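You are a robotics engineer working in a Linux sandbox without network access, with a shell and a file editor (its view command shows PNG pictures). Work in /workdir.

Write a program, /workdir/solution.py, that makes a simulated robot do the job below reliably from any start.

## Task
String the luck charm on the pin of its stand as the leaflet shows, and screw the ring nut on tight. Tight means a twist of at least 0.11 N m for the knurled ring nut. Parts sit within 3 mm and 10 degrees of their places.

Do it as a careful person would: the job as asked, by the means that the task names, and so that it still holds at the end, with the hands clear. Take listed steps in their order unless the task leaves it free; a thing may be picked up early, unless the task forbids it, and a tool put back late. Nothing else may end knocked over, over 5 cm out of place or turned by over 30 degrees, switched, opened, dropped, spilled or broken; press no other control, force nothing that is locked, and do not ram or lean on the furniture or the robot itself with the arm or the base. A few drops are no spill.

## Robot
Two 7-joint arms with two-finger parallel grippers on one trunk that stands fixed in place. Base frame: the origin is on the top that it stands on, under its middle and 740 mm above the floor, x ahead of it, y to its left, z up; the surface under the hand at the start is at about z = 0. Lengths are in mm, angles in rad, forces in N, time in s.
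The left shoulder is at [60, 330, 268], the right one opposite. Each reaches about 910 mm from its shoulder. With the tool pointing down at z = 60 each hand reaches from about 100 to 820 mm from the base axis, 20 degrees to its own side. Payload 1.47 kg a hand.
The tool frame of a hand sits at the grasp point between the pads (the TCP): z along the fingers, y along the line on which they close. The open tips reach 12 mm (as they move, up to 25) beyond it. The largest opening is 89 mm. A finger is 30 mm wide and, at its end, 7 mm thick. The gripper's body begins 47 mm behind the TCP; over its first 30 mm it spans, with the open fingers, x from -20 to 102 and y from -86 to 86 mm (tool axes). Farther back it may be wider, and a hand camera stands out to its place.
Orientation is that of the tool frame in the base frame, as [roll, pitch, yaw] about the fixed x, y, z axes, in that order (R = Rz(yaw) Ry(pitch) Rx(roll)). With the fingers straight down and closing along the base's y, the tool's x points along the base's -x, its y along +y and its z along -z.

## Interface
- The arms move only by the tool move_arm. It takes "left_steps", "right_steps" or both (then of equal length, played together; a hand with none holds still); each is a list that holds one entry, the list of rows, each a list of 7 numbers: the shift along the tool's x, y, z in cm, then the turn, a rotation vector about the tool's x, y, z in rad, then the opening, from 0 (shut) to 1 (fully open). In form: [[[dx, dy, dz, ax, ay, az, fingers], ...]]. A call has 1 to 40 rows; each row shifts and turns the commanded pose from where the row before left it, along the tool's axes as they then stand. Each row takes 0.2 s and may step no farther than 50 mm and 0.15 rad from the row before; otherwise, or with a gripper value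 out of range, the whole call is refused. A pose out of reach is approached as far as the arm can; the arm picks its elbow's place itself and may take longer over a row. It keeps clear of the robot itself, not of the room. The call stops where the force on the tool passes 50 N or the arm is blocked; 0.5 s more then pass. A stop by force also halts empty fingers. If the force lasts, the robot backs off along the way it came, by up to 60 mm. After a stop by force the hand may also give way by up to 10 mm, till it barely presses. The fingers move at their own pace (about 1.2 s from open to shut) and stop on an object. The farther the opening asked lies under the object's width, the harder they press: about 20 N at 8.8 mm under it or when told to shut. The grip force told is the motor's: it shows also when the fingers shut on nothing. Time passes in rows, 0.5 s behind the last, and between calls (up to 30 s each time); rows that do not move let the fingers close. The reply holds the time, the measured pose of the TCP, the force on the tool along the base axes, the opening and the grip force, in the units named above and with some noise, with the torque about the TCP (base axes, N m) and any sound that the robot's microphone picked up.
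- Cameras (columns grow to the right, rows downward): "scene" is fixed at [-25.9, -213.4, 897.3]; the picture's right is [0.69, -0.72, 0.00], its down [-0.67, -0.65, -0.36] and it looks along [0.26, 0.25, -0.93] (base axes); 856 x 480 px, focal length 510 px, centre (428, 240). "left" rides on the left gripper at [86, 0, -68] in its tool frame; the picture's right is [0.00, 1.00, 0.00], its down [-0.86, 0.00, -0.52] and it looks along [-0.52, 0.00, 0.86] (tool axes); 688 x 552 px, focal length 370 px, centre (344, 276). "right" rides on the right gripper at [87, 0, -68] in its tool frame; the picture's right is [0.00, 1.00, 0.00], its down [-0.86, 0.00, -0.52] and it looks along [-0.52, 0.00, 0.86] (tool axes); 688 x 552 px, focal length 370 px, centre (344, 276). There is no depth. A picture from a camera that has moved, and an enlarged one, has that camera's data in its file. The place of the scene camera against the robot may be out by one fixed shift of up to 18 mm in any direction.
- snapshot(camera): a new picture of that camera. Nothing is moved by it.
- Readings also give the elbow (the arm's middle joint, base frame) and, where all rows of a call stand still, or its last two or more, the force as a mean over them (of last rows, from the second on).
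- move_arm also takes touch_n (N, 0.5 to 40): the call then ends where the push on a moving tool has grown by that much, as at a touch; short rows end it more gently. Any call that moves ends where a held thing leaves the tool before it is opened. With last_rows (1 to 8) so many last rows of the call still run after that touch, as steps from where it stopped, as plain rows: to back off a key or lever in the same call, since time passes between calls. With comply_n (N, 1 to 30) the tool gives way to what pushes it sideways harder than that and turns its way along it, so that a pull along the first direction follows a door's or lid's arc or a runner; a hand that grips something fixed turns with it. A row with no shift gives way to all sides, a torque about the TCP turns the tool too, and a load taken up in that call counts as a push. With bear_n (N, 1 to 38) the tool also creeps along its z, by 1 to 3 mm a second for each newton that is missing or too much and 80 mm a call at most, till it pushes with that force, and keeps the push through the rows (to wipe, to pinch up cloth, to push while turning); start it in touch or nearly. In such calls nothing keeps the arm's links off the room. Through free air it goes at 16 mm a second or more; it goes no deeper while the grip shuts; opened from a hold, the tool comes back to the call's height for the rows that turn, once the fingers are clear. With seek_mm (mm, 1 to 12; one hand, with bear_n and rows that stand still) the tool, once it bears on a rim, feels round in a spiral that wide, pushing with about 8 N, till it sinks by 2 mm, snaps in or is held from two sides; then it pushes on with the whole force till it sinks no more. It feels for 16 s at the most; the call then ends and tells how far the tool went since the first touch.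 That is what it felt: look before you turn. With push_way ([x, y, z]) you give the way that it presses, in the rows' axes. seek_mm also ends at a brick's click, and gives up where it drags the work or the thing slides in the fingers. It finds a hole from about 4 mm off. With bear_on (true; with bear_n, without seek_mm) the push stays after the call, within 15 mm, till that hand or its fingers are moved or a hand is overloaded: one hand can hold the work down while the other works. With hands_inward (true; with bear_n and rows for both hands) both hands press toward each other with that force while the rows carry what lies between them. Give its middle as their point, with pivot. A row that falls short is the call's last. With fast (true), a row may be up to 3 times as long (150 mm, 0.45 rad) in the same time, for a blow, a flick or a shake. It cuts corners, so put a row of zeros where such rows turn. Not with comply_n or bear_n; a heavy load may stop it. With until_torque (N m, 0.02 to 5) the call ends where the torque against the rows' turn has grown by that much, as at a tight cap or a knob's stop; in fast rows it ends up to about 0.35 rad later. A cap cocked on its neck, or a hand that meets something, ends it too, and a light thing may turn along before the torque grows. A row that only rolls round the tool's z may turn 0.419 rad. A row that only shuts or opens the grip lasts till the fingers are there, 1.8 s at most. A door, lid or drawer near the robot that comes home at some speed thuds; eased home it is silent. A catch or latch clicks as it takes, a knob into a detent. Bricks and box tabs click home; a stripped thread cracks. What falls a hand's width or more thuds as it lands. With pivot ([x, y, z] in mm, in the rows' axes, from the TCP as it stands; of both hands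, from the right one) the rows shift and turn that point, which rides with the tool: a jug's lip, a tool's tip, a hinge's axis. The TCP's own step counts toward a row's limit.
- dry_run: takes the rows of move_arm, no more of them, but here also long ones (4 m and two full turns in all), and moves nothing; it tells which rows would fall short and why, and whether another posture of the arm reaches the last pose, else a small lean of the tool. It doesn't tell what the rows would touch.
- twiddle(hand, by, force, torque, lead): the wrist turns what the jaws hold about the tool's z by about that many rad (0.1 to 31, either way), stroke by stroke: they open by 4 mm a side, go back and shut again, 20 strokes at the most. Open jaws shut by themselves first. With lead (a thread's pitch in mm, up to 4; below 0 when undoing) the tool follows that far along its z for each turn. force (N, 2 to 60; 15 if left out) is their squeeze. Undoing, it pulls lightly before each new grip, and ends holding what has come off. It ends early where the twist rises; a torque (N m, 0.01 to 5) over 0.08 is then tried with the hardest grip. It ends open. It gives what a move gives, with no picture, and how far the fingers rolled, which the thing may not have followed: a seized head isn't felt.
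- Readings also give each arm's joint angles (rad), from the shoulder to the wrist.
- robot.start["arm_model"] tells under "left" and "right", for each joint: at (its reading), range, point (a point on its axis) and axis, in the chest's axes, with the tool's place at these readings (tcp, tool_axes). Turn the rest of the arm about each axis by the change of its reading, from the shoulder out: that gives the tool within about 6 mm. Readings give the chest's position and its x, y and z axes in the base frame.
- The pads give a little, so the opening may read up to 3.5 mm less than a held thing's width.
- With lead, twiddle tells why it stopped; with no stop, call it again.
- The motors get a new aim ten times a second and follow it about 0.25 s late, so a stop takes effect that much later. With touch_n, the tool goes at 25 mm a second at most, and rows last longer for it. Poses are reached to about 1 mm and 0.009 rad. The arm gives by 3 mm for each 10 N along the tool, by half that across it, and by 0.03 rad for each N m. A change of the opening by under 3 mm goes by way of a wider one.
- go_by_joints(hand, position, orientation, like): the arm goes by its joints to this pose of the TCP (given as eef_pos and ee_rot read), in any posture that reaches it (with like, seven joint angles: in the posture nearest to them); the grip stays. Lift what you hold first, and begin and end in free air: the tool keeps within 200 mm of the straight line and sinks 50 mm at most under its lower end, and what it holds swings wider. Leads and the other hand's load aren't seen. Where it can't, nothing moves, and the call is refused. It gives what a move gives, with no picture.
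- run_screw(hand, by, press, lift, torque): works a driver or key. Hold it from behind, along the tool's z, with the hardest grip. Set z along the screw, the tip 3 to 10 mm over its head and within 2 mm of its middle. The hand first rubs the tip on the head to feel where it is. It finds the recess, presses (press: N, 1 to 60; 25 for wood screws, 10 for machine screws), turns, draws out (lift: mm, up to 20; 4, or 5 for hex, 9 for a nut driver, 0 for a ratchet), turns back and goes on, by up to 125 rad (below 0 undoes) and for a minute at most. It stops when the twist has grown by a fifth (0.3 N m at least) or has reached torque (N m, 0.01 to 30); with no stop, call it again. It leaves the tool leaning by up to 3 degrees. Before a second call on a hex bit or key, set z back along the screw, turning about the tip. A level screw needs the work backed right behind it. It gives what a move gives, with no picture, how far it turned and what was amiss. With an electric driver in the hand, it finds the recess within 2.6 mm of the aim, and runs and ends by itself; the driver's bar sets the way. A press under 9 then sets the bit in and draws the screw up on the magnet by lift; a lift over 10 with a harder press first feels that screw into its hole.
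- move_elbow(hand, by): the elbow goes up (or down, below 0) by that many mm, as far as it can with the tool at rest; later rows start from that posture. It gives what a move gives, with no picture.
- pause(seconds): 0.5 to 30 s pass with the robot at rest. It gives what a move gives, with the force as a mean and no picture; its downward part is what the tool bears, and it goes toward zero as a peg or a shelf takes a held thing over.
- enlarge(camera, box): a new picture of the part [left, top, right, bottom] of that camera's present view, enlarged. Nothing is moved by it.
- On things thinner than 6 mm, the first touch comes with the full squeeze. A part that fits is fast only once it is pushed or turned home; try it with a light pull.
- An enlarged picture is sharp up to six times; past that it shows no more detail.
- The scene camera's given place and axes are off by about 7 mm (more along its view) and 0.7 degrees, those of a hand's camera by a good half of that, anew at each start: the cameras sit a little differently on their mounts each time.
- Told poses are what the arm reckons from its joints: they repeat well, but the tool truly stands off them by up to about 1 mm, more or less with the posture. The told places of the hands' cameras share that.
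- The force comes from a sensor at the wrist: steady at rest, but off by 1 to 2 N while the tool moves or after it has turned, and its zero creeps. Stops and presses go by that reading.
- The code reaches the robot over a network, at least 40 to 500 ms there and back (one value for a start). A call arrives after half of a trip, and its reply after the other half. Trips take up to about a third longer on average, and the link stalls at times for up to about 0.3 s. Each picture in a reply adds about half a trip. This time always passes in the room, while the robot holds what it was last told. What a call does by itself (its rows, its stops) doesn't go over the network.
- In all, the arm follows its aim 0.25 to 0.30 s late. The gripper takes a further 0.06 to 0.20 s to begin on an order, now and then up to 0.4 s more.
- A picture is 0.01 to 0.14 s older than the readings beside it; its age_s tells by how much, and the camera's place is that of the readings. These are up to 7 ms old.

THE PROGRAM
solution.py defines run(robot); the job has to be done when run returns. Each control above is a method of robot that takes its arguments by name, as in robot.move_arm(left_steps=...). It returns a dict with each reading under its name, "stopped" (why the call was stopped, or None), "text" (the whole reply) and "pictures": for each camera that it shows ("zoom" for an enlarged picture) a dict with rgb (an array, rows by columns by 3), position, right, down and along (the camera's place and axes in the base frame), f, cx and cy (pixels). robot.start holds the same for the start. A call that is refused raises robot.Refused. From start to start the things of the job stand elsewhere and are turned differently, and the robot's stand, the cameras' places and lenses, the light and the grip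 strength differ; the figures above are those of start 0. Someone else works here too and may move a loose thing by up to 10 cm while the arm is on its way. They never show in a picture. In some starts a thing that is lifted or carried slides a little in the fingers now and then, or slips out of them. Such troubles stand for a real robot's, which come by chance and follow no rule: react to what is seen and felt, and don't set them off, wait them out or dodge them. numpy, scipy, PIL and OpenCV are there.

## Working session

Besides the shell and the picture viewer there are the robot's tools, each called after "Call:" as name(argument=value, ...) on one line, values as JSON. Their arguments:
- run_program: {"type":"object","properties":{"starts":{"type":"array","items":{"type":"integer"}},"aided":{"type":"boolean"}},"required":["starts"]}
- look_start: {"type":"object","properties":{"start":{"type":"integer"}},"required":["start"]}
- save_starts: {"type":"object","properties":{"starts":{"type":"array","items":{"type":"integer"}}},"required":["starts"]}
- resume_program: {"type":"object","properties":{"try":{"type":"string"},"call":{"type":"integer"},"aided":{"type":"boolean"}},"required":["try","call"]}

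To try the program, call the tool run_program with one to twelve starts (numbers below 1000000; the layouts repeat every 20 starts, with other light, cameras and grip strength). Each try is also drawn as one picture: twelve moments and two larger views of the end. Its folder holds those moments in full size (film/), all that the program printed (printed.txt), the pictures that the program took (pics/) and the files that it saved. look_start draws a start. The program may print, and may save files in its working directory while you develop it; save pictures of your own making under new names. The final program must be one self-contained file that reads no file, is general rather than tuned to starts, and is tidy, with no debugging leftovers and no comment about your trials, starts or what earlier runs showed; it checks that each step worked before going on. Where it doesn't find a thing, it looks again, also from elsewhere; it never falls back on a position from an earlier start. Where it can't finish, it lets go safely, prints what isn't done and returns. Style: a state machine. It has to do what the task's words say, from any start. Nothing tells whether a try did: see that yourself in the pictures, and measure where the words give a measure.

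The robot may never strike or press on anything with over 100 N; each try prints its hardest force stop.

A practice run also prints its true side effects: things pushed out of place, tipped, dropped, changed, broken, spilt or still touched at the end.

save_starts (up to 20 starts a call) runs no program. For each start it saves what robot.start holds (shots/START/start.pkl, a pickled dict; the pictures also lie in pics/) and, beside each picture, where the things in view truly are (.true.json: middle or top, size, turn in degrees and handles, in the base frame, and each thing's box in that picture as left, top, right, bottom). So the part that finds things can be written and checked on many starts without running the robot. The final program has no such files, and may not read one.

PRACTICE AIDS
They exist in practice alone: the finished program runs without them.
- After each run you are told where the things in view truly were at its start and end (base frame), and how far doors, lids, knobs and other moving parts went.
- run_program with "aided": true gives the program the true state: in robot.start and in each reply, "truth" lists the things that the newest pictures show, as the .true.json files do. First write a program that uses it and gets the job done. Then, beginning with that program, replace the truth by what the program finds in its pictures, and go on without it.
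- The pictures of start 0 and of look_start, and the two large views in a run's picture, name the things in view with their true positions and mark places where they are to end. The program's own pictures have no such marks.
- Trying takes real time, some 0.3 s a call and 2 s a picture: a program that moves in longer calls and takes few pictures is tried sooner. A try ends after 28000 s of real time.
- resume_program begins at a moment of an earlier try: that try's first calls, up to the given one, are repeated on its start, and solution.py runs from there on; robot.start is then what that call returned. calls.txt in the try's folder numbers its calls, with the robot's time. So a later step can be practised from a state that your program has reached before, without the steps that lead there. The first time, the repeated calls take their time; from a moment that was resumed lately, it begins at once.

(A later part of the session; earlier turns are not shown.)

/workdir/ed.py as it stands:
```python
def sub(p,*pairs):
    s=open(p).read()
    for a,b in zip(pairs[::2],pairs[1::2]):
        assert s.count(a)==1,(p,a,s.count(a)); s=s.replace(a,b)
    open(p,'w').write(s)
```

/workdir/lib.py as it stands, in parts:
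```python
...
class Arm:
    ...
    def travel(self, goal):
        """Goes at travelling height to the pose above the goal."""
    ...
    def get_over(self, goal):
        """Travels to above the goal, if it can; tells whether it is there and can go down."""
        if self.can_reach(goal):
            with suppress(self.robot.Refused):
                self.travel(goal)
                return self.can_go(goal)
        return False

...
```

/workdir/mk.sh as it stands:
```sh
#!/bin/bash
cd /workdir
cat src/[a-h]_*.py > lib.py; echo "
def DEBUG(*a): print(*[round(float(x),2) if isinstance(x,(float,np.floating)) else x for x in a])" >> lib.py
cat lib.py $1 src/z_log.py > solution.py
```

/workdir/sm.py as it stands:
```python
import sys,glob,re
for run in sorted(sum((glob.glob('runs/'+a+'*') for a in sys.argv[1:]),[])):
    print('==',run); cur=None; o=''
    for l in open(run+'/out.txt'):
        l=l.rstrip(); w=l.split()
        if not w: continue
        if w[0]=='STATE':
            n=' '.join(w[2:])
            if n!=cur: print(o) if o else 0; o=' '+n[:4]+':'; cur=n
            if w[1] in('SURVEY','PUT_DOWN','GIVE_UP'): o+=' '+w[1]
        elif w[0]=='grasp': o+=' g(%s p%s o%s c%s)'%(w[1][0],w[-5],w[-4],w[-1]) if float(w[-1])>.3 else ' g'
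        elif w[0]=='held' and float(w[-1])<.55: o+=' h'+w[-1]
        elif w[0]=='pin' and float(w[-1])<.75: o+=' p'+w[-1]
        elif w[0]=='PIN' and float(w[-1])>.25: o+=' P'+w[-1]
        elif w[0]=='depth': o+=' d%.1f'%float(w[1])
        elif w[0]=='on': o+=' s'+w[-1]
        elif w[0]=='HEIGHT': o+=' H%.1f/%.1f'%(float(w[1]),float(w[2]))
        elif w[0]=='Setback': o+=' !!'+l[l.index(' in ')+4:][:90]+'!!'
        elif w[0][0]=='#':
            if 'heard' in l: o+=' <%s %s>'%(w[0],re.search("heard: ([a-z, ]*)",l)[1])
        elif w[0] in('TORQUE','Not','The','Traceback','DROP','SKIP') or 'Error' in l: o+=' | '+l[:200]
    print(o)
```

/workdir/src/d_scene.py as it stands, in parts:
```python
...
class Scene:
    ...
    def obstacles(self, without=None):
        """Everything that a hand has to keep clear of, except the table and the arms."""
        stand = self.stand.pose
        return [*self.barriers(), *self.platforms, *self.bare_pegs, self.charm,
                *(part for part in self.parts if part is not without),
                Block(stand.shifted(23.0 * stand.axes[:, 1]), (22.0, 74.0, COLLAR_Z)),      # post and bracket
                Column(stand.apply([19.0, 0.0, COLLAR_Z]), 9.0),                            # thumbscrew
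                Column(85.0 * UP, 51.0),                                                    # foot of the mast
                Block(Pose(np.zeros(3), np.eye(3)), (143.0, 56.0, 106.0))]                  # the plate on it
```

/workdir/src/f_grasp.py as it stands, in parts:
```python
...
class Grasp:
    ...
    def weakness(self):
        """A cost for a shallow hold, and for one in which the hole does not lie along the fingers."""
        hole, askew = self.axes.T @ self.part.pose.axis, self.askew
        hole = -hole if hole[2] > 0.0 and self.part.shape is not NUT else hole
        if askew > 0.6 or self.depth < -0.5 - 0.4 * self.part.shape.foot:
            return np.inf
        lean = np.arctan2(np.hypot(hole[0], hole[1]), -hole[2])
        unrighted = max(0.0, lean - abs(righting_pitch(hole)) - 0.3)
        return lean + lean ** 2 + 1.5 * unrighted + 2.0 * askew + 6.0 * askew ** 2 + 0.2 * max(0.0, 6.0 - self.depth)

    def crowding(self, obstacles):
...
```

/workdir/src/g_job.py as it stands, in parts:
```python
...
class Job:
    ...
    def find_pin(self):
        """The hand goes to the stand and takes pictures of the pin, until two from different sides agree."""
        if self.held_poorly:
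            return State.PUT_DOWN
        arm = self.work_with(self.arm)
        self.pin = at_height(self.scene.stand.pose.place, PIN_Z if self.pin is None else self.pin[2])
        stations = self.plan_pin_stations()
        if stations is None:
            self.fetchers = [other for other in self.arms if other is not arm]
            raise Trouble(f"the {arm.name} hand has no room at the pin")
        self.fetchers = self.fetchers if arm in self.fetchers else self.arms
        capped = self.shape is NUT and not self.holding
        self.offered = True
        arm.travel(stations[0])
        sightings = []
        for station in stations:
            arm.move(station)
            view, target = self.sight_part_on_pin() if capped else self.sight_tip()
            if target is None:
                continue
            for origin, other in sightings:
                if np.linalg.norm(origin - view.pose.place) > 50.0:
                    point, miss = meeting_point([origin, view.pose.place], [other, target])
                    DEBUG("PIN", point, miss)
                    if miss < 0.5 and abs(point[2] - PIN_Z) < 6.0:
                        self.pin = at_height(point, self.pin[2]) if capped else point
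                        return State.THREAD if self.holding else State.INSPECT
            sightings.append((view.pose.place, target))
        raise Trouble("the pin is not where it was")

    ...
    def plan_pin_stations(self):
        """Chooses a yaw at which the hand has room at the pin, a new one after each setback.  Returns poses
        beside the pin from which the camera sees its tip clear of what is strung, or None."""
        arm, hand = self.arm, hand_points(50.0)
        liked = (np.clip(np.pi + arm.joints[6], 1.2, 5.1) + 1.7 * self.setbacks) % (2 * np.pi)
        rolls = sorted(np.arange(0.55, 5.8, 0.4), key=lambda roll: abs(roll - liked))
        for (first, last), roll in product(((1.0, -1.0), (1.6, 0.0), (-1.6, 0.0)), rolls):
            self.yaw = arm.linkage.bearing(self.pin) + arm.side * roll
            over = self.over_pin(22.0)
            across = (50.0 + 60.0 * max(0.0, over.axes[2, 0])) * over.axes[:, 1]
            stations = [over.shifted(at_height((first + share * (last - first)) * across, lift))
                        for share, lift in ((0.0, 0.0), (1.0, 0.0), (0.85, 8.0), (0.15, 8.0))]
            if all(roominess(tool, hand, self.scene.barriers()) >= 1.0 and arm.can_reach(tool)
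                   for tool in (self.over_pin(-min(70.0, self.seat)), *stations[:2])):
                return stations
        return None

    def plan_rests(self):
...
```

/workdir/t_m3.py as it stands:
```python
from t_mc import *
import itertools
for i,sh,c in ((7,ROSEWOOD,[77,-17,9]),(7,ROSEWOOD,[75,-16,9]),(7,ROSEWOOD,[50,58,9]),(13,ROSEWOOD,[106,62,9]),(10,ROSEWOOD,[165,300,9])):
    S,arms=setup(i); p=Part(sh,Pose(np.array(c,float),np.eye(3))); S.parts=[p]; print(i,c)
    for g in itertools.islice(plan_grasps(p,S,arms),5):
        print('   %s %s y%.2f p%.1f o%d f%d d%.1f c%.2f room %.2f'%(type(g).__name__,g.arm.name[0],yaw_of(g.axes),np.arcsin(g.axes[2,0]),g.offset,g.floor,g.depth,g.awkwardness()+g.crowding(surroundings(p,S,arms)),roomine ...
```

```bash
cd /workdir && python3 - <<'EOF'
from ed import sub
sub('src/d_scene.py','(143.0, 56.0, 106.0)','(142.0, 54.0, 105.0)')
sub('src/f_grasp.py','''        return lean + lean ** 2 + 1.5 * unrighted + 2.0 * askew + 6.0 * askew ** 2 + 0.2 * max(0.0, 6.0 - self.depth)
''','''        shallow = 0.2 * max(0.0, 6.0 - self.depth) + 0.03 * abs(self.offset) * max(0.0, -self.depth)
        return lean + lean ** 2 + 1.5 * unrighted + 2.0 * askew + 6.0 * askew ** 2 + shallow
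''')
EOF
./mk.sh; cp /tmp/final_v1.py solution.py; python3 t_m3.py; grep -n "dry_run\|go_by" runs/022_start113/calls.txt | sed -n 30,60p | tr '\n' ';'; grep -h -B3 -A2 "found no way" runs/01[5-9]*/out.txt runs/02*/out.txt | cut -c1-170 | head -70
```

```text
7 [77, -17, 9]
   Grasp r y2.75 p-0.3 o-4 f0 d1.7 c3.57 room 0.20
   Grasp l y2.75 p-0.3 o-4 f0 d1.7 c3.65 room 0.20
   Grasp r y2.88 p-0.4 o-7 f0 d-1.5 c3.78 room 0.50
   Grasp l y2.88 p-0.4 o-7 f0 d-1.5 c3.86 room 0.50
   Grasp r y3.01 p-0.3 o-10 f0 d-0.2 c3.91 room 0.35
7 [75, -16, 9]
   Grasp l y2.75 p-0.3 o-4 f0 d1.7 c4.35 room 0.07
   Grasp r y3.01 p-0.3 o-10 f0 d-0.2 c4.45 room 0.22
   Grasp l y3.01 p-0.3 o-10 f0 d-0.2 c4.53 room 0.22
   Grasp l y2.88 p-0.3 o-10 f0 d-0.2 c4.62 room 0.20
   Grasp r y3.01 p-0.2 o-10 f0 d2.3 c4.67 room 0.03
7 [50, 58, 9]
   Grasp r y-1.83 p-0.3 o0 f0 d2.9 c1.95 room 0.70
   Grasp r y-1.70 p-0.2 o-7 f0 d2.9 c1.96 room 0.67
   Grasp r y-1.70 p-0.3 o-4 f0 d1.7 c1.99 room 0.91
   Grasp r y-1.96 p-0.3 o-4 f0 d1.7 c2.02 room 0.86
   Grasp r y-1.83 p-0.2 o-4 f0 d3.5 c2.14 room 0.49
13 [106, 62, 9]
   Grasp l y1.57 p0.1 o7 f0 d5.0 c0.72 room 0.82
   Grasp l y-0.00 p0.2 o0 f0 d4.3 c0.81 room 0.93
   Grasp l y1.57 p0.2 o0 f0 d4.3 c0.81 room 0.94
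   Grasp l y-2.49 p-0.2 o4 f0 d5.1 c0.88 room 0.77
   Grasp l y-2.23 p-0.2 o4 f0 d5.1 c0.89 room 0.77
10 [165, 300, 9]
   Grasp l y-2.09 p-0.6 o0 f0 d-1.5 c3.08 room 0.98
   Grasp l y2.09 p-0.5 o10 f0 d5.5 c3.23 room 0.34
   Grasp l y1.70 p-0.6 o10 f0 d5.3 c3.72 room 0.30
   Grasp l y1.83 p-0.6 o10 f0 d5.3 c3.72 room 0.30
   Grasp l y1.96 p-0.6 o10 f0 d5.3 c3.72 room 0.30
77:77 159.0 s dry_run;84:84 171.0 s dry_run;85:85 171.4 s dry_run;86:86 171.9 s dry_run;88:88 176.8 s go_by_joints;104:104 207.3 s dry_run;105:105 209.0 s go_by_joints;106:106 209.5 s dry_run;112:112 222.6 s dry_run;119:119 234.5 s dry_run;120:120 234.9 s dry_run;121:121 235.6 s dry_run;123:123 240.7 s go_by_joints;138:138 273.3 s go_by_joints;140:140 275.6 s dry_run;141:141 278.3 s go_by_joints;142:142 278.7 s dry_run;148:148 292.2 s dry_run;155:155 304.6 s dry_run;156:156 305.0 s dry_run;157:157 305.4 s dry_run;158:158 305.9 s dry_run;160:160 310.5 s go_by_joints;161:161 312.0 s go_by_joints;162:162 313.6 s go_by_joints;164:164 320.4 s go_by_joints;165:165 322.1 s go_by_joints;167:167 324.5 s go_by_joints;169:169 326.9 s go_by_joints;171:171 330.0 s go_by_joints;173:173 333.8 s go_by_joints;   #122 dry_run  left hand would fall short: row 13, 14, 15, 16, 17, 18, 19, 20, 21, 22, 23, 24, 25 (row 13: the arm would meet the robot's body; short by 22.0 mm and 0.0
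   #123 dry_run  left hand would fall short: row 13, 14, 15, 16, 17, 18, 19, 20, 21, 22, 23, 24, 25 (row 13: the arm would meet the robot's body; short by 23.0 mm and 0.0
grasp Gleft [  48. -172.    9.] 1.05 0.1 -4 0.0 6.13 2.07
   ! go_by_joints refused it found no way there; nothing moved
Setback with the rosewood bead in APPROACH: it found no way there; nothing moved
STATE RECOVER rosewood bead
   #124 176s pause r 0 {'seconds': 2.0} [299.4, -409.3, 304.6] F [0.2, -1.2, -1.3] T -0.01 w 34.7 0.1 [-0.4 -0.6 -0.   2.3  0.1  1.6 -2.6] 
--
   #189 dry_run  left hand would fall short: row 11, 12, 13, 14, 15, 16 (row 11: the arm would meet the robot's body; short by 10.0 mm and 0.017 rad; no clear posture rea
   #190 dry_run  left hand would fall short: row 12, 13, 14, 15, 16 (row 12: the arm would meet the robot's body; short by 27.0 mm and 0.052 rad; another posture of the a
grasp Gleft [  48. -172.    9.] -0.26 -0.1 4 0.0 6.13 2.07
   ! go_by_joints refused it found no way there; nothing moved
Setback with the rosewood bead in APPROACH: it found no way there; nothing moved
STATE RECOVER rosewood bead
   #191 254s pause r 0 {'seconds': 2.0} [300.1, -409.7, 304.9] F [-0.1, -1.1, -1.0] T -0.02 w 34.7 0.1 [-0.4 -0.6 -0.   2.3  0.1  1.6 -2.6] 
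--
   #244 dry_run  left hand would fall short: row 25, 26, 27 (row 25: the arm would meet the other arm; short by 14.0 mm and 0.07 rad; no clear posture reaches the last po
   #245 dry_run  every row is in reach
grasp Gleft [  48. -172.    9.] 2.23 0.1 -4 0.0 6.13 2.1
   ! go_by_joints refused it found no way there; nothing moved
Setback with the rosewood bead in APPROACH: it found no way there; nothing moved
STATE RECOVER rosewood bead
   #246 328s pause r 0 {'seconds': 2.0} [300.0, -409.7, 304.7] F [0.0, -1.1, -0.8] T -0.03 w 34.7 0.0 [-0.4 -0.6 -0.   2.3  0.1  1.6 -2.6] 
--
   #295 dry_run  left hand would fall short: row 22, 23 (row 22: the arm would meet the other arm; short by 22.0 mm and 0.07 rad; no clear posture reaches the last pose f
   #296 dry_run  every row is in reach
grasp Gleft [  48. -172.    9.] 2.75 0.1 -4 0.0 6.13 2.11
   ! go_by_joints refused it found no way there; nothing moved
Setback with the rosewood bead in APPROACH: it found no way there; nothing moved
STATE RECOVER rosewood bead
   #297 400s pause r 0 {'seconds': 2.0} [300.2, -409.6, 304.8] F [-0.2, -1.0, -0.5] T -0.03 w 34.7 0.0 [-0.4 -0.6 -0.   2.3  0.1  1.7 -2.6] 
--
   #355 dry_run  left hand would fall short: row 15, 16 (row 15: the arm would meet the other arm; short by 29.0 mm and 0.052 rad; no clear posture reaches the last pose 
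   #356 dry_run  every row is in reach
grasp Gleft [  48. -172.    9.] -2.09 -0.1 4 0.0 6.13 2.14
   ! go_by_joints refused it found no way there; nothing moved
Setback with the rosewood bead in APPROACH: it found no way there; nothing moved
STATE RECOVER rosewood bead
   #357 477s pause r 0 {'seconds': 2.0} [300.2, -409.9, 304.8] F [0.1, -1.0, -0.7] T -0.02 w 34.7 0.1 [-0.4 -0.6 -0.1  2.3  0.1  1.6 -2.6] 
--
   #406 dry_run  left hand would fall short: row 14, 15, 16 (row 14: the arm would meet the robot's body; short by 37.0 mm and 0.052 rad; no clear posture reaches the las
   #407 dry_run  right hand would fall short: row 9, 10 (row 9: the arm would meet the robot's body; short by 31.0 mm and 0.087 rad; another posture of the arm reaches th
grasp Gright [  48. -172.    9.] 0.13 0.6 -10 0.0 5.3 2.25
   ! go_by_joints refused it found no way there; nothing moved
Setback with the rosewood bead in APPROACH: it found no way there; nothing moved
STATE RECOVER rosewood bead
   #408 547s pause r 0 {'seconds': 2.0} [300.0, -409.9, 304.8] F [0.1, -1.4, -0.4] T -0.03 w 34.7 0.1 [-0.4 -0.6 -0.   2.3  0.1  1.6 -2.6] 
--
   #457 dry_run  left hand would fall short: row 14, 15, 16 (row 14: the arm would meet the robot's body; short by 37.0 mm and 0.052 rad; no clear posture reaches the las
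   #458 dry_run  every row is in reach
grasp Gright [  48. -172.    9.] -2.49 -0.6 10 0.0 5.3 2.29
   ! go_by_joints refused it found no way there; nothing moved
Setback with the rosewood bead in APPROACH: it found no way there; nothing moved
STATE RECOVER rosewood bead
   #459 618s pause r 0 {'seconds': 2.0} [299.9, -409.8, 304.8] F [-0.3, -1.2, -0.3] T -0.04 w 34.7 0.1 [-0.4 -0.6 -0.   2.3  0.1  1.6 -2.6] 
--
   #508 dry_run  left hand would fall short: row 14, 15, 16 (row 14: the arm would meet the robot's body; short by 37.0 mm and 0.052 rad; no clear posture reaches the las
   #509 dry_run  every row is in reach
grasp Gright [  48. -172.    9.] -3.01 -0.6 10 0.0 5.3 2.3
   ! go_by_joints refused it found no way there; nothing moved
Setback with the rosewood bead in APPROACH: it found no way there; nothing moved
STATE RECOVER rosewood bead
   #510 688s pause r 0 {'seconds': 2.0} [300.1, -410.1, 304.7] F [-0.5, -0.8, 0.1] T -0.03 w 34.7 0.0 [-0.4 -0.6 -0.   2.3  0.1  1.6 -2.6] 
--
   #560 dry_run  left hand would fall short: row 12, 13, 14, 15, 16, 17, 18, 19 (row 12: the arm would meet the robot's body; short by 33.0 mm and 0.105 rad; no clear pos
   #561 dry_run  left hand would fall short: row 11, 12, 13, 14, 15, 16, 17, 18 (row 11: the arm would meet the robot's body; short by 14.0 mm and 0.035 rad; another post
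grasp Gleft [  48. -172.    9.] 0.39 0.2 -4 0.0 5.12 2.47
   ! go_by_joints refused it found no way there; nothing moved
Setback with the rosewood bead in APPROACH: it found no way there; nothing moved
STATE RECOVER rosewood bead
```

```bash
cd /workdir && python3 - <<'EOF'
from ed import sub
sub('src/g_job.py','''        stations = self.plan_pin_stations()
''','''        stations = next((stations for stations in self.plan_pin_stations() if arm.get_over(stations[0])), None)
''','''        arm.travel(stations[0])
''','','''a new one after each setback.  Returns poses
        beside the pin from which the camera sees its tip clear of what is strung, or None."""''','''a new one after each setback.  Yields for each the
        poses beside the pin from which the camera sees its tip clear of what is strung."""''','''"""Chooses a yaw at which''','''"""Tries yaws at which''','a new one after each setback','in a new order after a setback','''                return stations
        return None
''','''                yield stations
''')
EOF
./mk.sh; grep -n -A3 "def plan_pin_stations" src/g_job.py
```

```text
366:    def plan_pin_stations(self):
367-        """Tries yaws at which the hand has room at the pin, in a new order after a setback.  Yields for each the
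368-        poses beside the pin from which the camera sees its tip clear of what is strung."""
369-        arm, hand = self.arm, hand_points(50.0)
```

Call:
run_program(starts=[127,147,116,117,133,130,109,115])

```text
start 127: the program ran to its end; ended at 746 s after 369 calls; force stops 0; side effects: none; picture: runs/025_start127/film.png
truly, at the start (base frame, mm): stringing stand middle [189.0, -124.0, 106.0], turned -93.0 degrees; large brass coin middle [185.0, -250.0, 19.0], turned -90.0 degrees; jade disc middle [255.0, -250.0, 23.0], turned -90.0 degrees; lacquer bead middle [337.0, 164.0, 13.0], turned 123.0 degrees; jade disc middle [255.0, -325.0, 23.0], turned -90.0 degrees; large brass coin middle [185.0, -325.0, 19.0], turned -90.0 degrees; porcelain bead middle [317.0, 248.0, 9.0], turned -9.0 degrees; knurled ring nut middle [272.0, -403.0, 27.0], turned 141.0 degrees; luck charm leaflet middle [419.0, -108.0, 133.0], turned -91.0 degrees; amber bead middle [238.0, 34.0, 18.0], turned -90.0 degrees; bead board middle [203.0, 99.0, 4.0], turned -90.0 degrees; onyx bead middle [168.0, 164.0, 17.0], turned -90.0 degrees; coin board middle [220.0, -315.0, 11.0], turned -90.0 degrees
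truly, at the end (base frame, mm): stringing stand middle [189.0, -124.0, 106.0], turned -93.0 degrees; jade disc middle [190.0, -124.0, 143.0], turned -53.0 degrees; lacquer bead middle [189.0, -124.0, 160.0], turned 156.0 degrees; jade disc middle [189.0, -124.0, 178.0], turned -43.0 degrees; large brass coin middle [190.0, -124.0, 184.0], turned -58.0 degrees; porcelain bead middle [190.0, -124.0, 193.0], turned -103.0 degrees; knurled ring nut middle [189.0, -124.0, 221.0], turned -170.0 degrees; red t-shirt middle [99.0, 657.0, 43.0], its own corners (two of the hem, then the upper outer ends) [[18.0, 669.0, 7.0], [107.0, 684.0, 6.0], [118.0, 557.0, 6.0], [45.0, 733.0, 7.0]], the middle of its top edge [187.0, 597.0, 7.0], 16% lying open; coin board middle [220.0, -315.0, 11.0], turned -90.0 degrees; bamboo washing basket middle [0.0, 650.0, 38.0], turned -90.0 degrees

start 147: the program ran to its end; ended at 642 s after 358 calls; force stops 0; side effects: none; picture: runs/025_start147/film.png
truly, at the start (base frame, mm): stringing stand middle [189.0, -124.0, 106.0], turned -93.0 degrees; large brass coin middle [185.0, -250.0, 19.0], turned -90.0 degrees; jade disc middle [255.0, -250.0, 23.0], turned -90.0 degrees; lacquer bead middle [337.0, 164.0, 13.0], turned 123.0 degrees; jade disc middle [255.0, -325.0, 23.0], turned -90.0 degrees; large brass coin middle [185.0, -325.0, 19.0], turned -90.0 degrees; porcelain bead middle [317.0, 248.0, 9.0], turned -9.0 degrees; knurled ring nut middle [272.0, -403.0, 27.0], turned 141.0 degrees; luck charm leaflet middle [419.0, -108.0, 133.0], turned -91.0 degrees; amber bead middle [238.0, 34.0, 18.0], turned -90.0 degrees; bead board middle [203.0, 99.0, 4.0], turned -90.0 degrees; onyx bead middle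 [168.0, 164.0, 17.0], turned -90.0 degrees; coin board middle [220.0, -315.0, 11.0], turned -90.0 degrees
truly, at the end (base frame, mm): stringing stand middle [189.0, -124.0, 106.0], turned -93.0 degrees; jade disc middle [190.0, -125.0, 143.0], turned -57.0 degrees; lacquer bead middle [190.0, -125.0, 160.0], turned 69.0 degrees; jade disc middle [189.0, -124.0, 178.0], turned -42.0 degrees; large brass coin middle [189.0, -124.0, 184.0], turned -58.0 degrees; porcelain bead middle [190.0, -124.0, 193.0], turned -13.0 degrees; knurled ring nut middle [189.0, -124.0, 221.0], turned -171.0 degrees; red t-shirt middle [99.0, 657.0, 43.0], its own corners (two of the hem, then the upper outer ends) [[18.0, 669.0, 7.0], [107.0, 684.0, 6.0], [118.0, 557.0, 6.0], [45.0, 733.0, 7.0]], the middle of its top edge [187.0, 597.0, 7.0], 16% lying open; coin board middle [220.0, -315.0, 11.0], turned -90.0 degrees; bamboo washing basket middle [0.0, 650.0, 38.0], turned -90.0 degrees

start 116: the program ran to its end; ended at 700 s after 401 calls; force stops 0; side effects: none; picture: runs/025_start116/film.png
truly, at the start (base frame, mm): stringing stand middle [173.0, 79.0, 106.0], turned -81.0 degrees; rosewood bead middle [334.0, 365.0, 9.0], turned -141.0 degrees; large brass coin middle [185.0, -50.0, 19.0], turned -90.0 degrees; jade disc middle [255.0, -50.0, 23.0], turned -90.0 degrees; lacquer bead middle [284.0, 420.0, 13.0], turned -96.0 degrees; jade disc middle [255.0, -125.0, 23.0], turned -90.0 degrees; large brass coin middle [185.0, -125.0, 19.0], turned -90.0 degrees; porcelain bead middle [250.0, 336.0, 17.0], turned -18.0 degrees; knurled ring nut middle [180.0, -175.0, 27.0], turned 111.0 degrees; luck charm leaflet middle [430.0, 85.0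, 133.0], turned -90.0 degrees; amber bead middle [255.0, 220.0, 18.0], turned -90.0 degrees; bead board middle [220.0, 285.0, 4.0], turned -90.0 degrees; coin board middle [220.0, -115.0, 11.0], turned -90.0 degrees; onyx bead middle [185.0, 350.0, 17.0], turned -90.0 degrees
truly, at the end (base frame, mm): stringing stand middle [173.0, 79.0, 106.0], turned -81.0 degrees; jade disc middle [173.0, 80.0, 143.0], turned -59.0 degrees; lacquer bead middle [173.0, 79.0, 160.0], turned -175.0 degrees; jade disc middle [172.0, 79.0, 178.0], turned -47.0 degrees; large brass coin middle [173.0, 80.0, 184.0], turned -55.0 degrees; porcelain bead middle [173.0, 80.0, 193.0], turned -65.0 degrees; knurled ring nut middle [173.0, 79.0, 221.0], turned 42.0 degrees; onyx bead middle [185.0, 350.0, 17.0], turned -90.0 degrees; bead board middle [220.0, 285.0, 4.0], turned -90.0 degrees; amber bead middle [255.0, 220.0, 18.0], turned -90.0 degrees; coin board middle [220.0, -115.0, 11.0], turned -90.0 degrees

start 117: the program ran to its end; ended at 733 s after 351 calls; force stops 0; side effects: none; picture: runs/025_start117/film.png
truly, at the start (base frame, mm): stringing stand middle [309.0, 46.0, 106.0], turned -179.0 degrees; rosewood bead middle [256.0, -99.0, 9.0], turned -55.0 degrees; large brass coin middle [335.0, -100.0, 19.0], turned -90.0 degrees; jade disc middle [405.0, -100.0, 23.0], turned -90.0 degrees; lacquer bead middle [501.0, 320.0, 13.0], turned 164.0 degrees; jade disc middle [405.0, -175.0, 23.0], turned -90.0 degrees; large brass coin middle [335.0, -175.0, 19.0], turned -90.0 degrees; porcelain bead middle [251.0, 197.0, 9.0], turned -175.0 degrees; knurled ring nut middle [420.0, 31.0, 19.0], turned 87.0 degrees; coin board middle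 [370.0, -165.0, 11.0], turned -90.0 degrees; luck charm leaflet middle [574.0, 7.0, 133.0], turned -91.0 degrees; amber bead middle [385.0, 194.0, 18.0], turned -89.0 degrees; bead board middle [349.0, 259.0, 4.0], turned -89.0 degrees; onyx bead middle [314.0, 323.0, 17.0], turned -89.0 degrees
truly, at the end (base frame, mm): stringing stand middle [309.0, 46.0, 106.0], turned -179.0 degrees; jade disc middle [309.0, 46.0, 143.0], turned -77.0 degrees; lacquer bead middle [309.0, 47.0, 160.0], turned 118.0 degrees; jade disc middle [309.0, 46.0, 178.0], turned -68.0 degrees; large brass coin middle [309.0, 45.0, 184.0], turned -52.0 degrees; porcelain bead middle [309.0, 45.0, 193.0], turned -163.0 degrees; knurled ring nut middle [309.0, 46.0, 221.0], turned 58.0 degrees; onyx bead middle [314.0, 323.0, 17.0], turned -89.0 degrees; red t-shirt middle [249.0, 807.0, 43.0], its own corners (two of the hem, then the upper outer ends) [[168.0, 819.0, 7.0], [257.0, 834.0, 6.0], [268.0, 707.0, 6.0], [195.0, 883.0, 7.0]], the middle of its top edge [337.0, 747.0, 7.0], 16% lying open; bamboo washing basket middle [150.0, 800.0, 38.0], turned -90.0 degrees; bead board middle [349.0, 259.0, 4.0], turned -89.0 degrees; coin board middle [370.0, -165.0, 11.0], turned -90.0 degrees

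start 133: the program ran to its end; ended at 660 s after 352 calls; force stops 0; side effects: none; picture: runs/025_start133/film.png
truly, at the start (base frame, mm): stringing stand middle [167.0, -71.0, 106.0], turned -85.0 degrees; rosewood bead middle [106.0, 62.0, 9.0], turned -131.0 degrees; large brass coin middle [185.0, -200.0, 19.0], turned -90.0 degrees; jade disc middle [255.0, -200.0, 23.0], turned -90.0 degrees; lacquer bead middle [222.0, 270.0, 13.0], turned -139.0 degrees; jade disc middle [255.0, -275.0, 23.0], turned -90.0 degrees; large brass coin middle [185.0, -275.0, 19.0], turned -90.0 degrees; porcelain bead middle [300.0, -86.0, 9.0], turned -90.0 degrees; knurled ring nut middle [292.0, -129.0, 19.0], turned -55.0 degrees; luck charm leaflet middle [426.0, -54.0, 133.0], turned -89.0 degrees; amber bead middle [256.0, 79.0, 18.0], turned -94.0 degrees; coin board middle [220.0, -265.0, 11.0], turned -90.0 degrees; bead board middle [225.0, 146.0, 4.0], turned -94.0 degrees
truly, at the end (base frame, mm): stringing stand middle [167.0, -71.0, 106.0], turned -85.0 degrees; jade disc middle [166.0, -71.0, 143.0], turned -46.0 degrees; lacquer bead middle [167.0, -71.0, 160.0], turned 147.0 degrees; jade disc middle [166.0, -71.0, 178.0], turned -46.0 degrees; large brass coin middle [166.0, -72.0, 184.0], turned -63.0 degrees; porcelain bead middle [167.0, -71.0, 193.0], turned -55.0 degrees; knurled ring nut middle [167.0, -71.0, 221.0], turned -102.0 degrees; red t-shirt middle [99.0, 707.0, 43.0], its own corners (two of the hem, then the upper outer ends) [[18.0, 719.0, 7.0], [107.0, 734.0, 6.0], [118.0, 607.0, 6.0], [45.0, 783.0, 7.0]], the middle of its top edge [187.0, 647.0, 7.0], 16% lying open; coin board middle [220.0,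 -265.0, 11.0], turned -90.0 degrees; bamboo washing basket middle [0.0, 700.0, 38.0], turned -90.0 degrees; onyx bead middle [194.0, 213.0, 17.0], turned -94.0 degrees

start 130: the program ran to its end; ended at 538 s after 357 calls; force stops 0; side effects: none; picture: runs/025_start130/film.png
truly, at the start (base frame, mm): stringing stand middle [152.0, -15.0, 106.0], turned 18.0 degrees; rosewood bead middle [166.0, 300.0, 9.0], turned 19.0 degrees; large brass coin middle [185.0, -150.0, 19.0], turned -90.0 degrees; jade disc middle [255.0, -150.0, 23.0], turned -90.0 degrees; lacquer bead middle [207.0, 386.0, 13.0], turned 40.0 degrees; jade disc middle [255.0, -225.0, 23.0], turned -90.0 degrees; large brass coin middle [185.0, -225.0, 19.0], turned -90.0 degrees; porcelain bead middle [305.0, 319.0, 9.0], turned 79.0 degrees; knurled ring nut middle [139.0, -203.0, 19.0], turned 102.0 degrees; luck charm leaflet middle [415.0, -10.0, 133.0], turned -91.0 degrees; amber bead middle [255.0, 120.0, 18.0], turned -90.0 degrees; bead board middle [220.0, 185.0, 4.0], turned -90.0 degrees; onyx bead middle [185.0, 250.0, 17.0], turned -90.0 degrees; coin board middle [220.0, -215.0, 11.0], turned -90.0 degrees
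truly, at the end (base frame, mm): stringing stand middle [152.0, -15.0, 106.0], turned 18.0 degrees; jade disc middle [152.0, -15.0, 143.0], turned -159.0 degrees; lacquer bead middle [351.0, -290.0, 13.0], turned 150.0 degrees; jade disc middle [255.0, -225.0, 23.0], turned -90.0 degrees; large brass coin middle [185.0, -225.0, 19.0], turned -90.0 degrees; porcelain bead middle [305.0, 319.0, 9.0], turned 79.0 degrees; knurled ring nut middle [139.0, -203.0, 19.0], turned 102.0 degrees; coin board middle [220.0, -215.0, 11.0], turned -90.0 degrees; luck charm leaflet middle [415.0, -10.0, 133.0], turned -91.0 degrees; red t-shirt middle [99.0, 757.0, 43.0], its own corners (two of the hem, then the upper outer ends) [[18.0, 769.0, 7.0], [107.0, 784.0, 6.0], [118.0, 657.0, 6.0], [45.0, 833.0, 7.0]], the middle of its top edge [187.0, 697.0, 7.0], 16% lying open; onyx bead middle [185.0, 250.0, 17.0], turned -90.0 degrees; amber bead middle [255.0, 120.0, 18.0], turned -90.0 degrees

start 109: the program ran to its end; ended at 656 s after 405 calls; force stops 0; side effects: none; picture: runs/025_start109/film.png
truly, at the start (base frame, mm): stringing stand middle [226.0, 188.0, 106.0], turned 101.0 degrees; rosewood bead middle [168.0, 457.0, 9.0], turned -132.0 degrees; large brass coin middle [235.0, 50.0, 19.0], turned -90.0 degrees; jade disc middle [305.0, 50.0, 23.0], turned -90.0 degrees; lacquer bead middle [339.0, 196.0, 13.0], turned 94.0 degrees; jade disc middle [305.0, -25.0, 23.0], turned -90.0 degrees; large brass coin middle [235.0, -25.0, 19.0], turned -90.0 degrees; porcelain bead middle [213.0, 395.0, 17.0], turned -62.0 degrees; knurled ring nut middle [359.0, -188.0, 19.0], turned -33.0 degrees; onyx bead middle [245.0, 464.0, 17.0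], turned -89.0 degrees; coin board middle [270.0, -15.0, 11.0], turned -90.0 degrees; luck charm leaflet middle [477.0, 193.0, 133.0], turned -89.0 degrees; bead board middle [281.0, 400.0, 4.0], turned -89.0 degrees; red t-shirt middle [149.0, 957.0, 43.0], its own corners (two of the hem, then the upper outer ends) [[68.0, 969.0, 7.0], [157.0, 984.0, 6.0], [168.0, 857.0, 6.0], [95.0, 1033.0, 7.0]], the middle of its top edge [237.0, 897.0, 7.0], 16% lying open; amber bead middle [317.0, 335.0, 18.0], turned -89.0 degrees; bamboo washing basket middle [50.0, 950.0, 38.0], turned -90.0 degrees
truly, at the end (base frame, mm): stringing stand middle [226.0, 188.0, 106.0], turned 101.0 degrees; rosewood bead middle [226.0, 189.0, 127.0], turned 173.0 degrees; large brass coin middle [226.0, 188.0, 137.0], turned -90.0 degrees; jade disc middle [227.0, 188.0, 143.0], turned -74.0 degrees; lacquer bead middle [225.0, 188.0, 160.0], turned 87.0 degrees; jade disc middle [226.0, 188.0, 178.0], turned 163.0 degrees; large brass coin middle [226.0, 188.0, 184.0], turned 156.0 degrees; porcelain bead middle [226.0, 188.0, 193.0], turned -108.0 degrees; knurled ring nut middle [226.0, 188.0, 221.0], turned -131.0 degrees; onyx bead middle [245.0, 464.0, 17.0], turned -89.0 degrees; bead board middle [281.0, 400.0, 4.0], turned -89.0 degrees; amber bead middle [317.0, 335.0, 18.0], turned -89.0 degrees; coin board middle [270.0, -15.0, 11.0], turned -90.0 degrees; luck charm leaflet middle [477.0, 193.0, 133.0], turned -89.0 degrees

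start 115: the program ran to its end; ended at 777 s after 348 calls; force stops 0; side effects: none; picture: runs/025_start115/film.png
truly, at the start (base frame, mm): stringing stand middle [293.0, -63.0, 106.0], turned -88.0 degrees; rosewood bead middle [206.0, 109.0, 9.0], turned 176.0 degrees; large brass coin middle [285.0, -200.0, 19.0], turned -90.0 degrees; jade disc middle [355.0, -200.0, 23.0], turned -90.0 degrees; lacquer bead middle [224.0, 187.0, 13.0], turned 67.0 degrees; jade disc middle [355.0, -275.0, 23.0], turned -90.0 degrees; large brass coin middle [285.0, -275.0, 19.0], turned -90.0 degrees; knurled ring nut middle [227.0, -433.0, 19.0], turned -65.0 degrees; luck charm leaflet middle [518.0, -116.0, 133.0], turned -88.0 degrees; amber bead middle [355.0, 70.0, 18.0], turned -90.0 degrees; bead board middle [320.0, 135.0, 4.0], turned -90.0 degrees; coin board middle [320.0, -265.0, 11.0], turned -90.0 degrees
truly, at the end (base frame, mm): stringing stand middle [293.0, -63.0, 106.0], turned -88.0 degrees; rosewood bead middle [293.0, -62.0, 127.0], turned 143.0 degrees; large brass coin middle [293.0, -63.0, 137.0], turned -50.0 degrees; jade disc middle [293.0, -63.0, 143.0], turned -49.0 degrees; lacquer bead middle [293.0, -63.0, 160.0], turned 77.0 degrees; jade disc middle [293.0, -62.0, 178.0], turned -62.0 degrees; large brass coin middle [293.0, -62.0, 184.0], turned -45.0 degrees; porcelain bead middle [292.0, -62.0, 193.0], turned 149.0 degrees; knurled ring nut middle [293.0, -63.0, 221.0], turned -28.0 degrees; red t-shirt middle [199.0, 707.0, 43.0], its own corners (two of the hem, then the upper outer ends) [[118.0, 719.0, 7.0], [207.0, 734.0, 6.0], [218.0, 607.0, 6.0], [145.0, 783.0, 7.0]], the middle of its top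 edge [287.0, 647.0, 7.0], 16% lying open; bamboo washing basket middle [100.0, 700.0, 38.0], turned -90.0 degrees; coin board middle [320.0, -265.0, 11.0], turned -90.0 degrees; onyx bead middle [285.0, 200.0, 17.0], turned -90.0 degrees; checked towel middle [-6.0, 700.0, 22.0], its own corners [[-98.0, 799.0, 31.0], [-98.0, 593.0, 34.0], [89.0, 606.0, 6.0], [100.0, 817.0, 6.0]], 36% lying open
```

```bash
cd /workdir; python3 sm.py 025 | grep -E "==|!!|g\(|SURVEY|PUT|\|| [hpP]0"; grep -c leant runs/025*/out.txt
```

```text
== runs/025_start109
 rose: SURVEY g(G p-0.3 o7 c1.08) d5.6 s0.67 H-0.9/0.0
 porc: g(G p-0.3 o7 c1.19) d8.3 s0.64 H0.7/0.3
 ring: g d6.2 s0.84 H3.9/0.1 s0.79 H0.1/0.0 | The luck charm is strung, and the ring nut is tight.
== runs/025_start115
 rose: SURVEY g d6.5 s0.47 H-0.6/0.2
 ring: g(G p-0.2 o4 c0.86) d6.5 s0.8 H3.3/0.0 s0.82 H-1.4/0.0 | The luck charm is strung, and the ring nut is tight.
== runs/025_start116
 rose: SURVEY g d7.3 s0.49 H-0.4/0.3
 porc: g(G p-0.2 o4 c0.77) d6.9 s0.63 H0.1/0.1
 ring: g(G p-0.2 o4 c0.86) !!APPROACH: it is not where it was!! SURVEY g d6.8 s0.78 H3.2/0.0 s0.82 H-0.4/0.1 | The luck charm is strung, and the ring nut is tight.
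== runs/025_start117
 rose: SURVEY g d7.6 s0.57 H0.6/0.1
 ring: g d6.1 s0.75 H4.0/0.0 s0.81 H-0.2/0.0 | The luck charm is strung, and the ring nut is tight.
== runs/025_start127
 rose: SURVEY g(G p-0.3 o-4 c3.87) h0.45 d6.0 s0.61 H-0.3/0.2
 bras: g(G p-0.3 o4 c0.74) d8.0 s0.79 H0.1/0.1
 jade: g(G p-0.2 o0 c0.44) d7.0 s0.77 H-0.4/0.1
 bras: g(G p-0.4 o4 c1.11) d6.2 s0.82 H-0.3/0.2
 ring: g d6.1 s0.8 H3.8/0.1 s0.72 H-0.8/0.1 | The luck charm is strung, and the ring nut is tight.
== runs/025_start130
 rose: SURVEY g(G p-0.5 o-4 c5.13) h0.22 !!PICK: it is not to be seen between the fingers!! PUT_DOWN g h0.5 d7.2 s0.57 H0.4/0.2
 lacq: g(G p-0.3 o0 c0.69) <#226 thud> !!FIND_PIN: the left arm was stopped (left hand): the held thing left the tool; the commande!! SURVEY g(G p0.0 o-7 c0.39) g(G p0.0 o-7 c6.19) PUT_DOWN g(G p-0.6 o4 c2.75) h0.36 PUT_DOWN !!APPROACH: the right arm fell short of its aim!! !!RECOVER: the right arm fell short of its aim!! !!RECOVER: the right arm fell short of its aim!! !!RECOVER: the right arm fell short of its aim!! !!RECOVER: the right arm fell short of its aim!! !!RECOVER: the right arm fell short of its aim!! !!RECOVER: the right arm fell short of its aim!! !!RECOVER: the right arm fell short of its aim!! !!RECOVER: the right arm fell short of its aim!! !!RECOVER: the right arm fell short of its aim!! GIVE_UP !!WITHDRAW: the right arm fell short of its aim!! | Not done: lacquer bead, jade disc, brass coin, porcelain bead, ring nut. The ring nut is not tight.
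== runs/025_start133
 rose: SURVEY g(G p0.1 o7 c0.73) d7.4 s0.68 H-1.8/0.0
 bras: g(G p-0.2 o0 c0.46) d7.6 s0.73 H0.3/0.5
 lacq: g(G p-0.3 o0 c0.72) d8.5 s0.42 H0.1/0.2
 bras: g(G p-0.4 o4 c1.1) d6.2 s0.87 H0.3/0.3
 porc: g(G p0.0 o-7 c0.87) d6.7 s0.66 H0.3/0.1
 ring: g d6.4 s0.85 H3.8/0.1 s0.82 H-0.4/0.0 | The luck charm is strung, and the ring nut is tight.
== runs/025_start147
 rose: SURVEY g(G p-0.3 o-4 c3.87) h0.52 h0.54 d6.8 s0.52 H-0.6/0.1
 bras: g(G p-0.3 o4 c0.74) d8.0 s0.77 H-1.1/0.0
 jade: g(G p-0.2 o0 c0.44) P3.9 d6.8 s0.73 H0.2/0.1
 bras: g(G p-0.4 o4 c1.11) d5.8 s0.87 H-0.2/0.1
 ring: g d5.8 s0.74 H3.8/0.0 s0.72 H-0.8/0.0 | The luck charm is strung, and the ring nut is tight.
runs/025_start109/out.txt:0
runs/025_start115/out.txt:0
runs/025_start116/out.txt:0
runs/025_start117/out.txt:0
runs/025_start127/out.txt:0
runs/025_start130/out.txt:0
runs/025_start133/out.txt:0
runs/025_start147/out.txt:0
```

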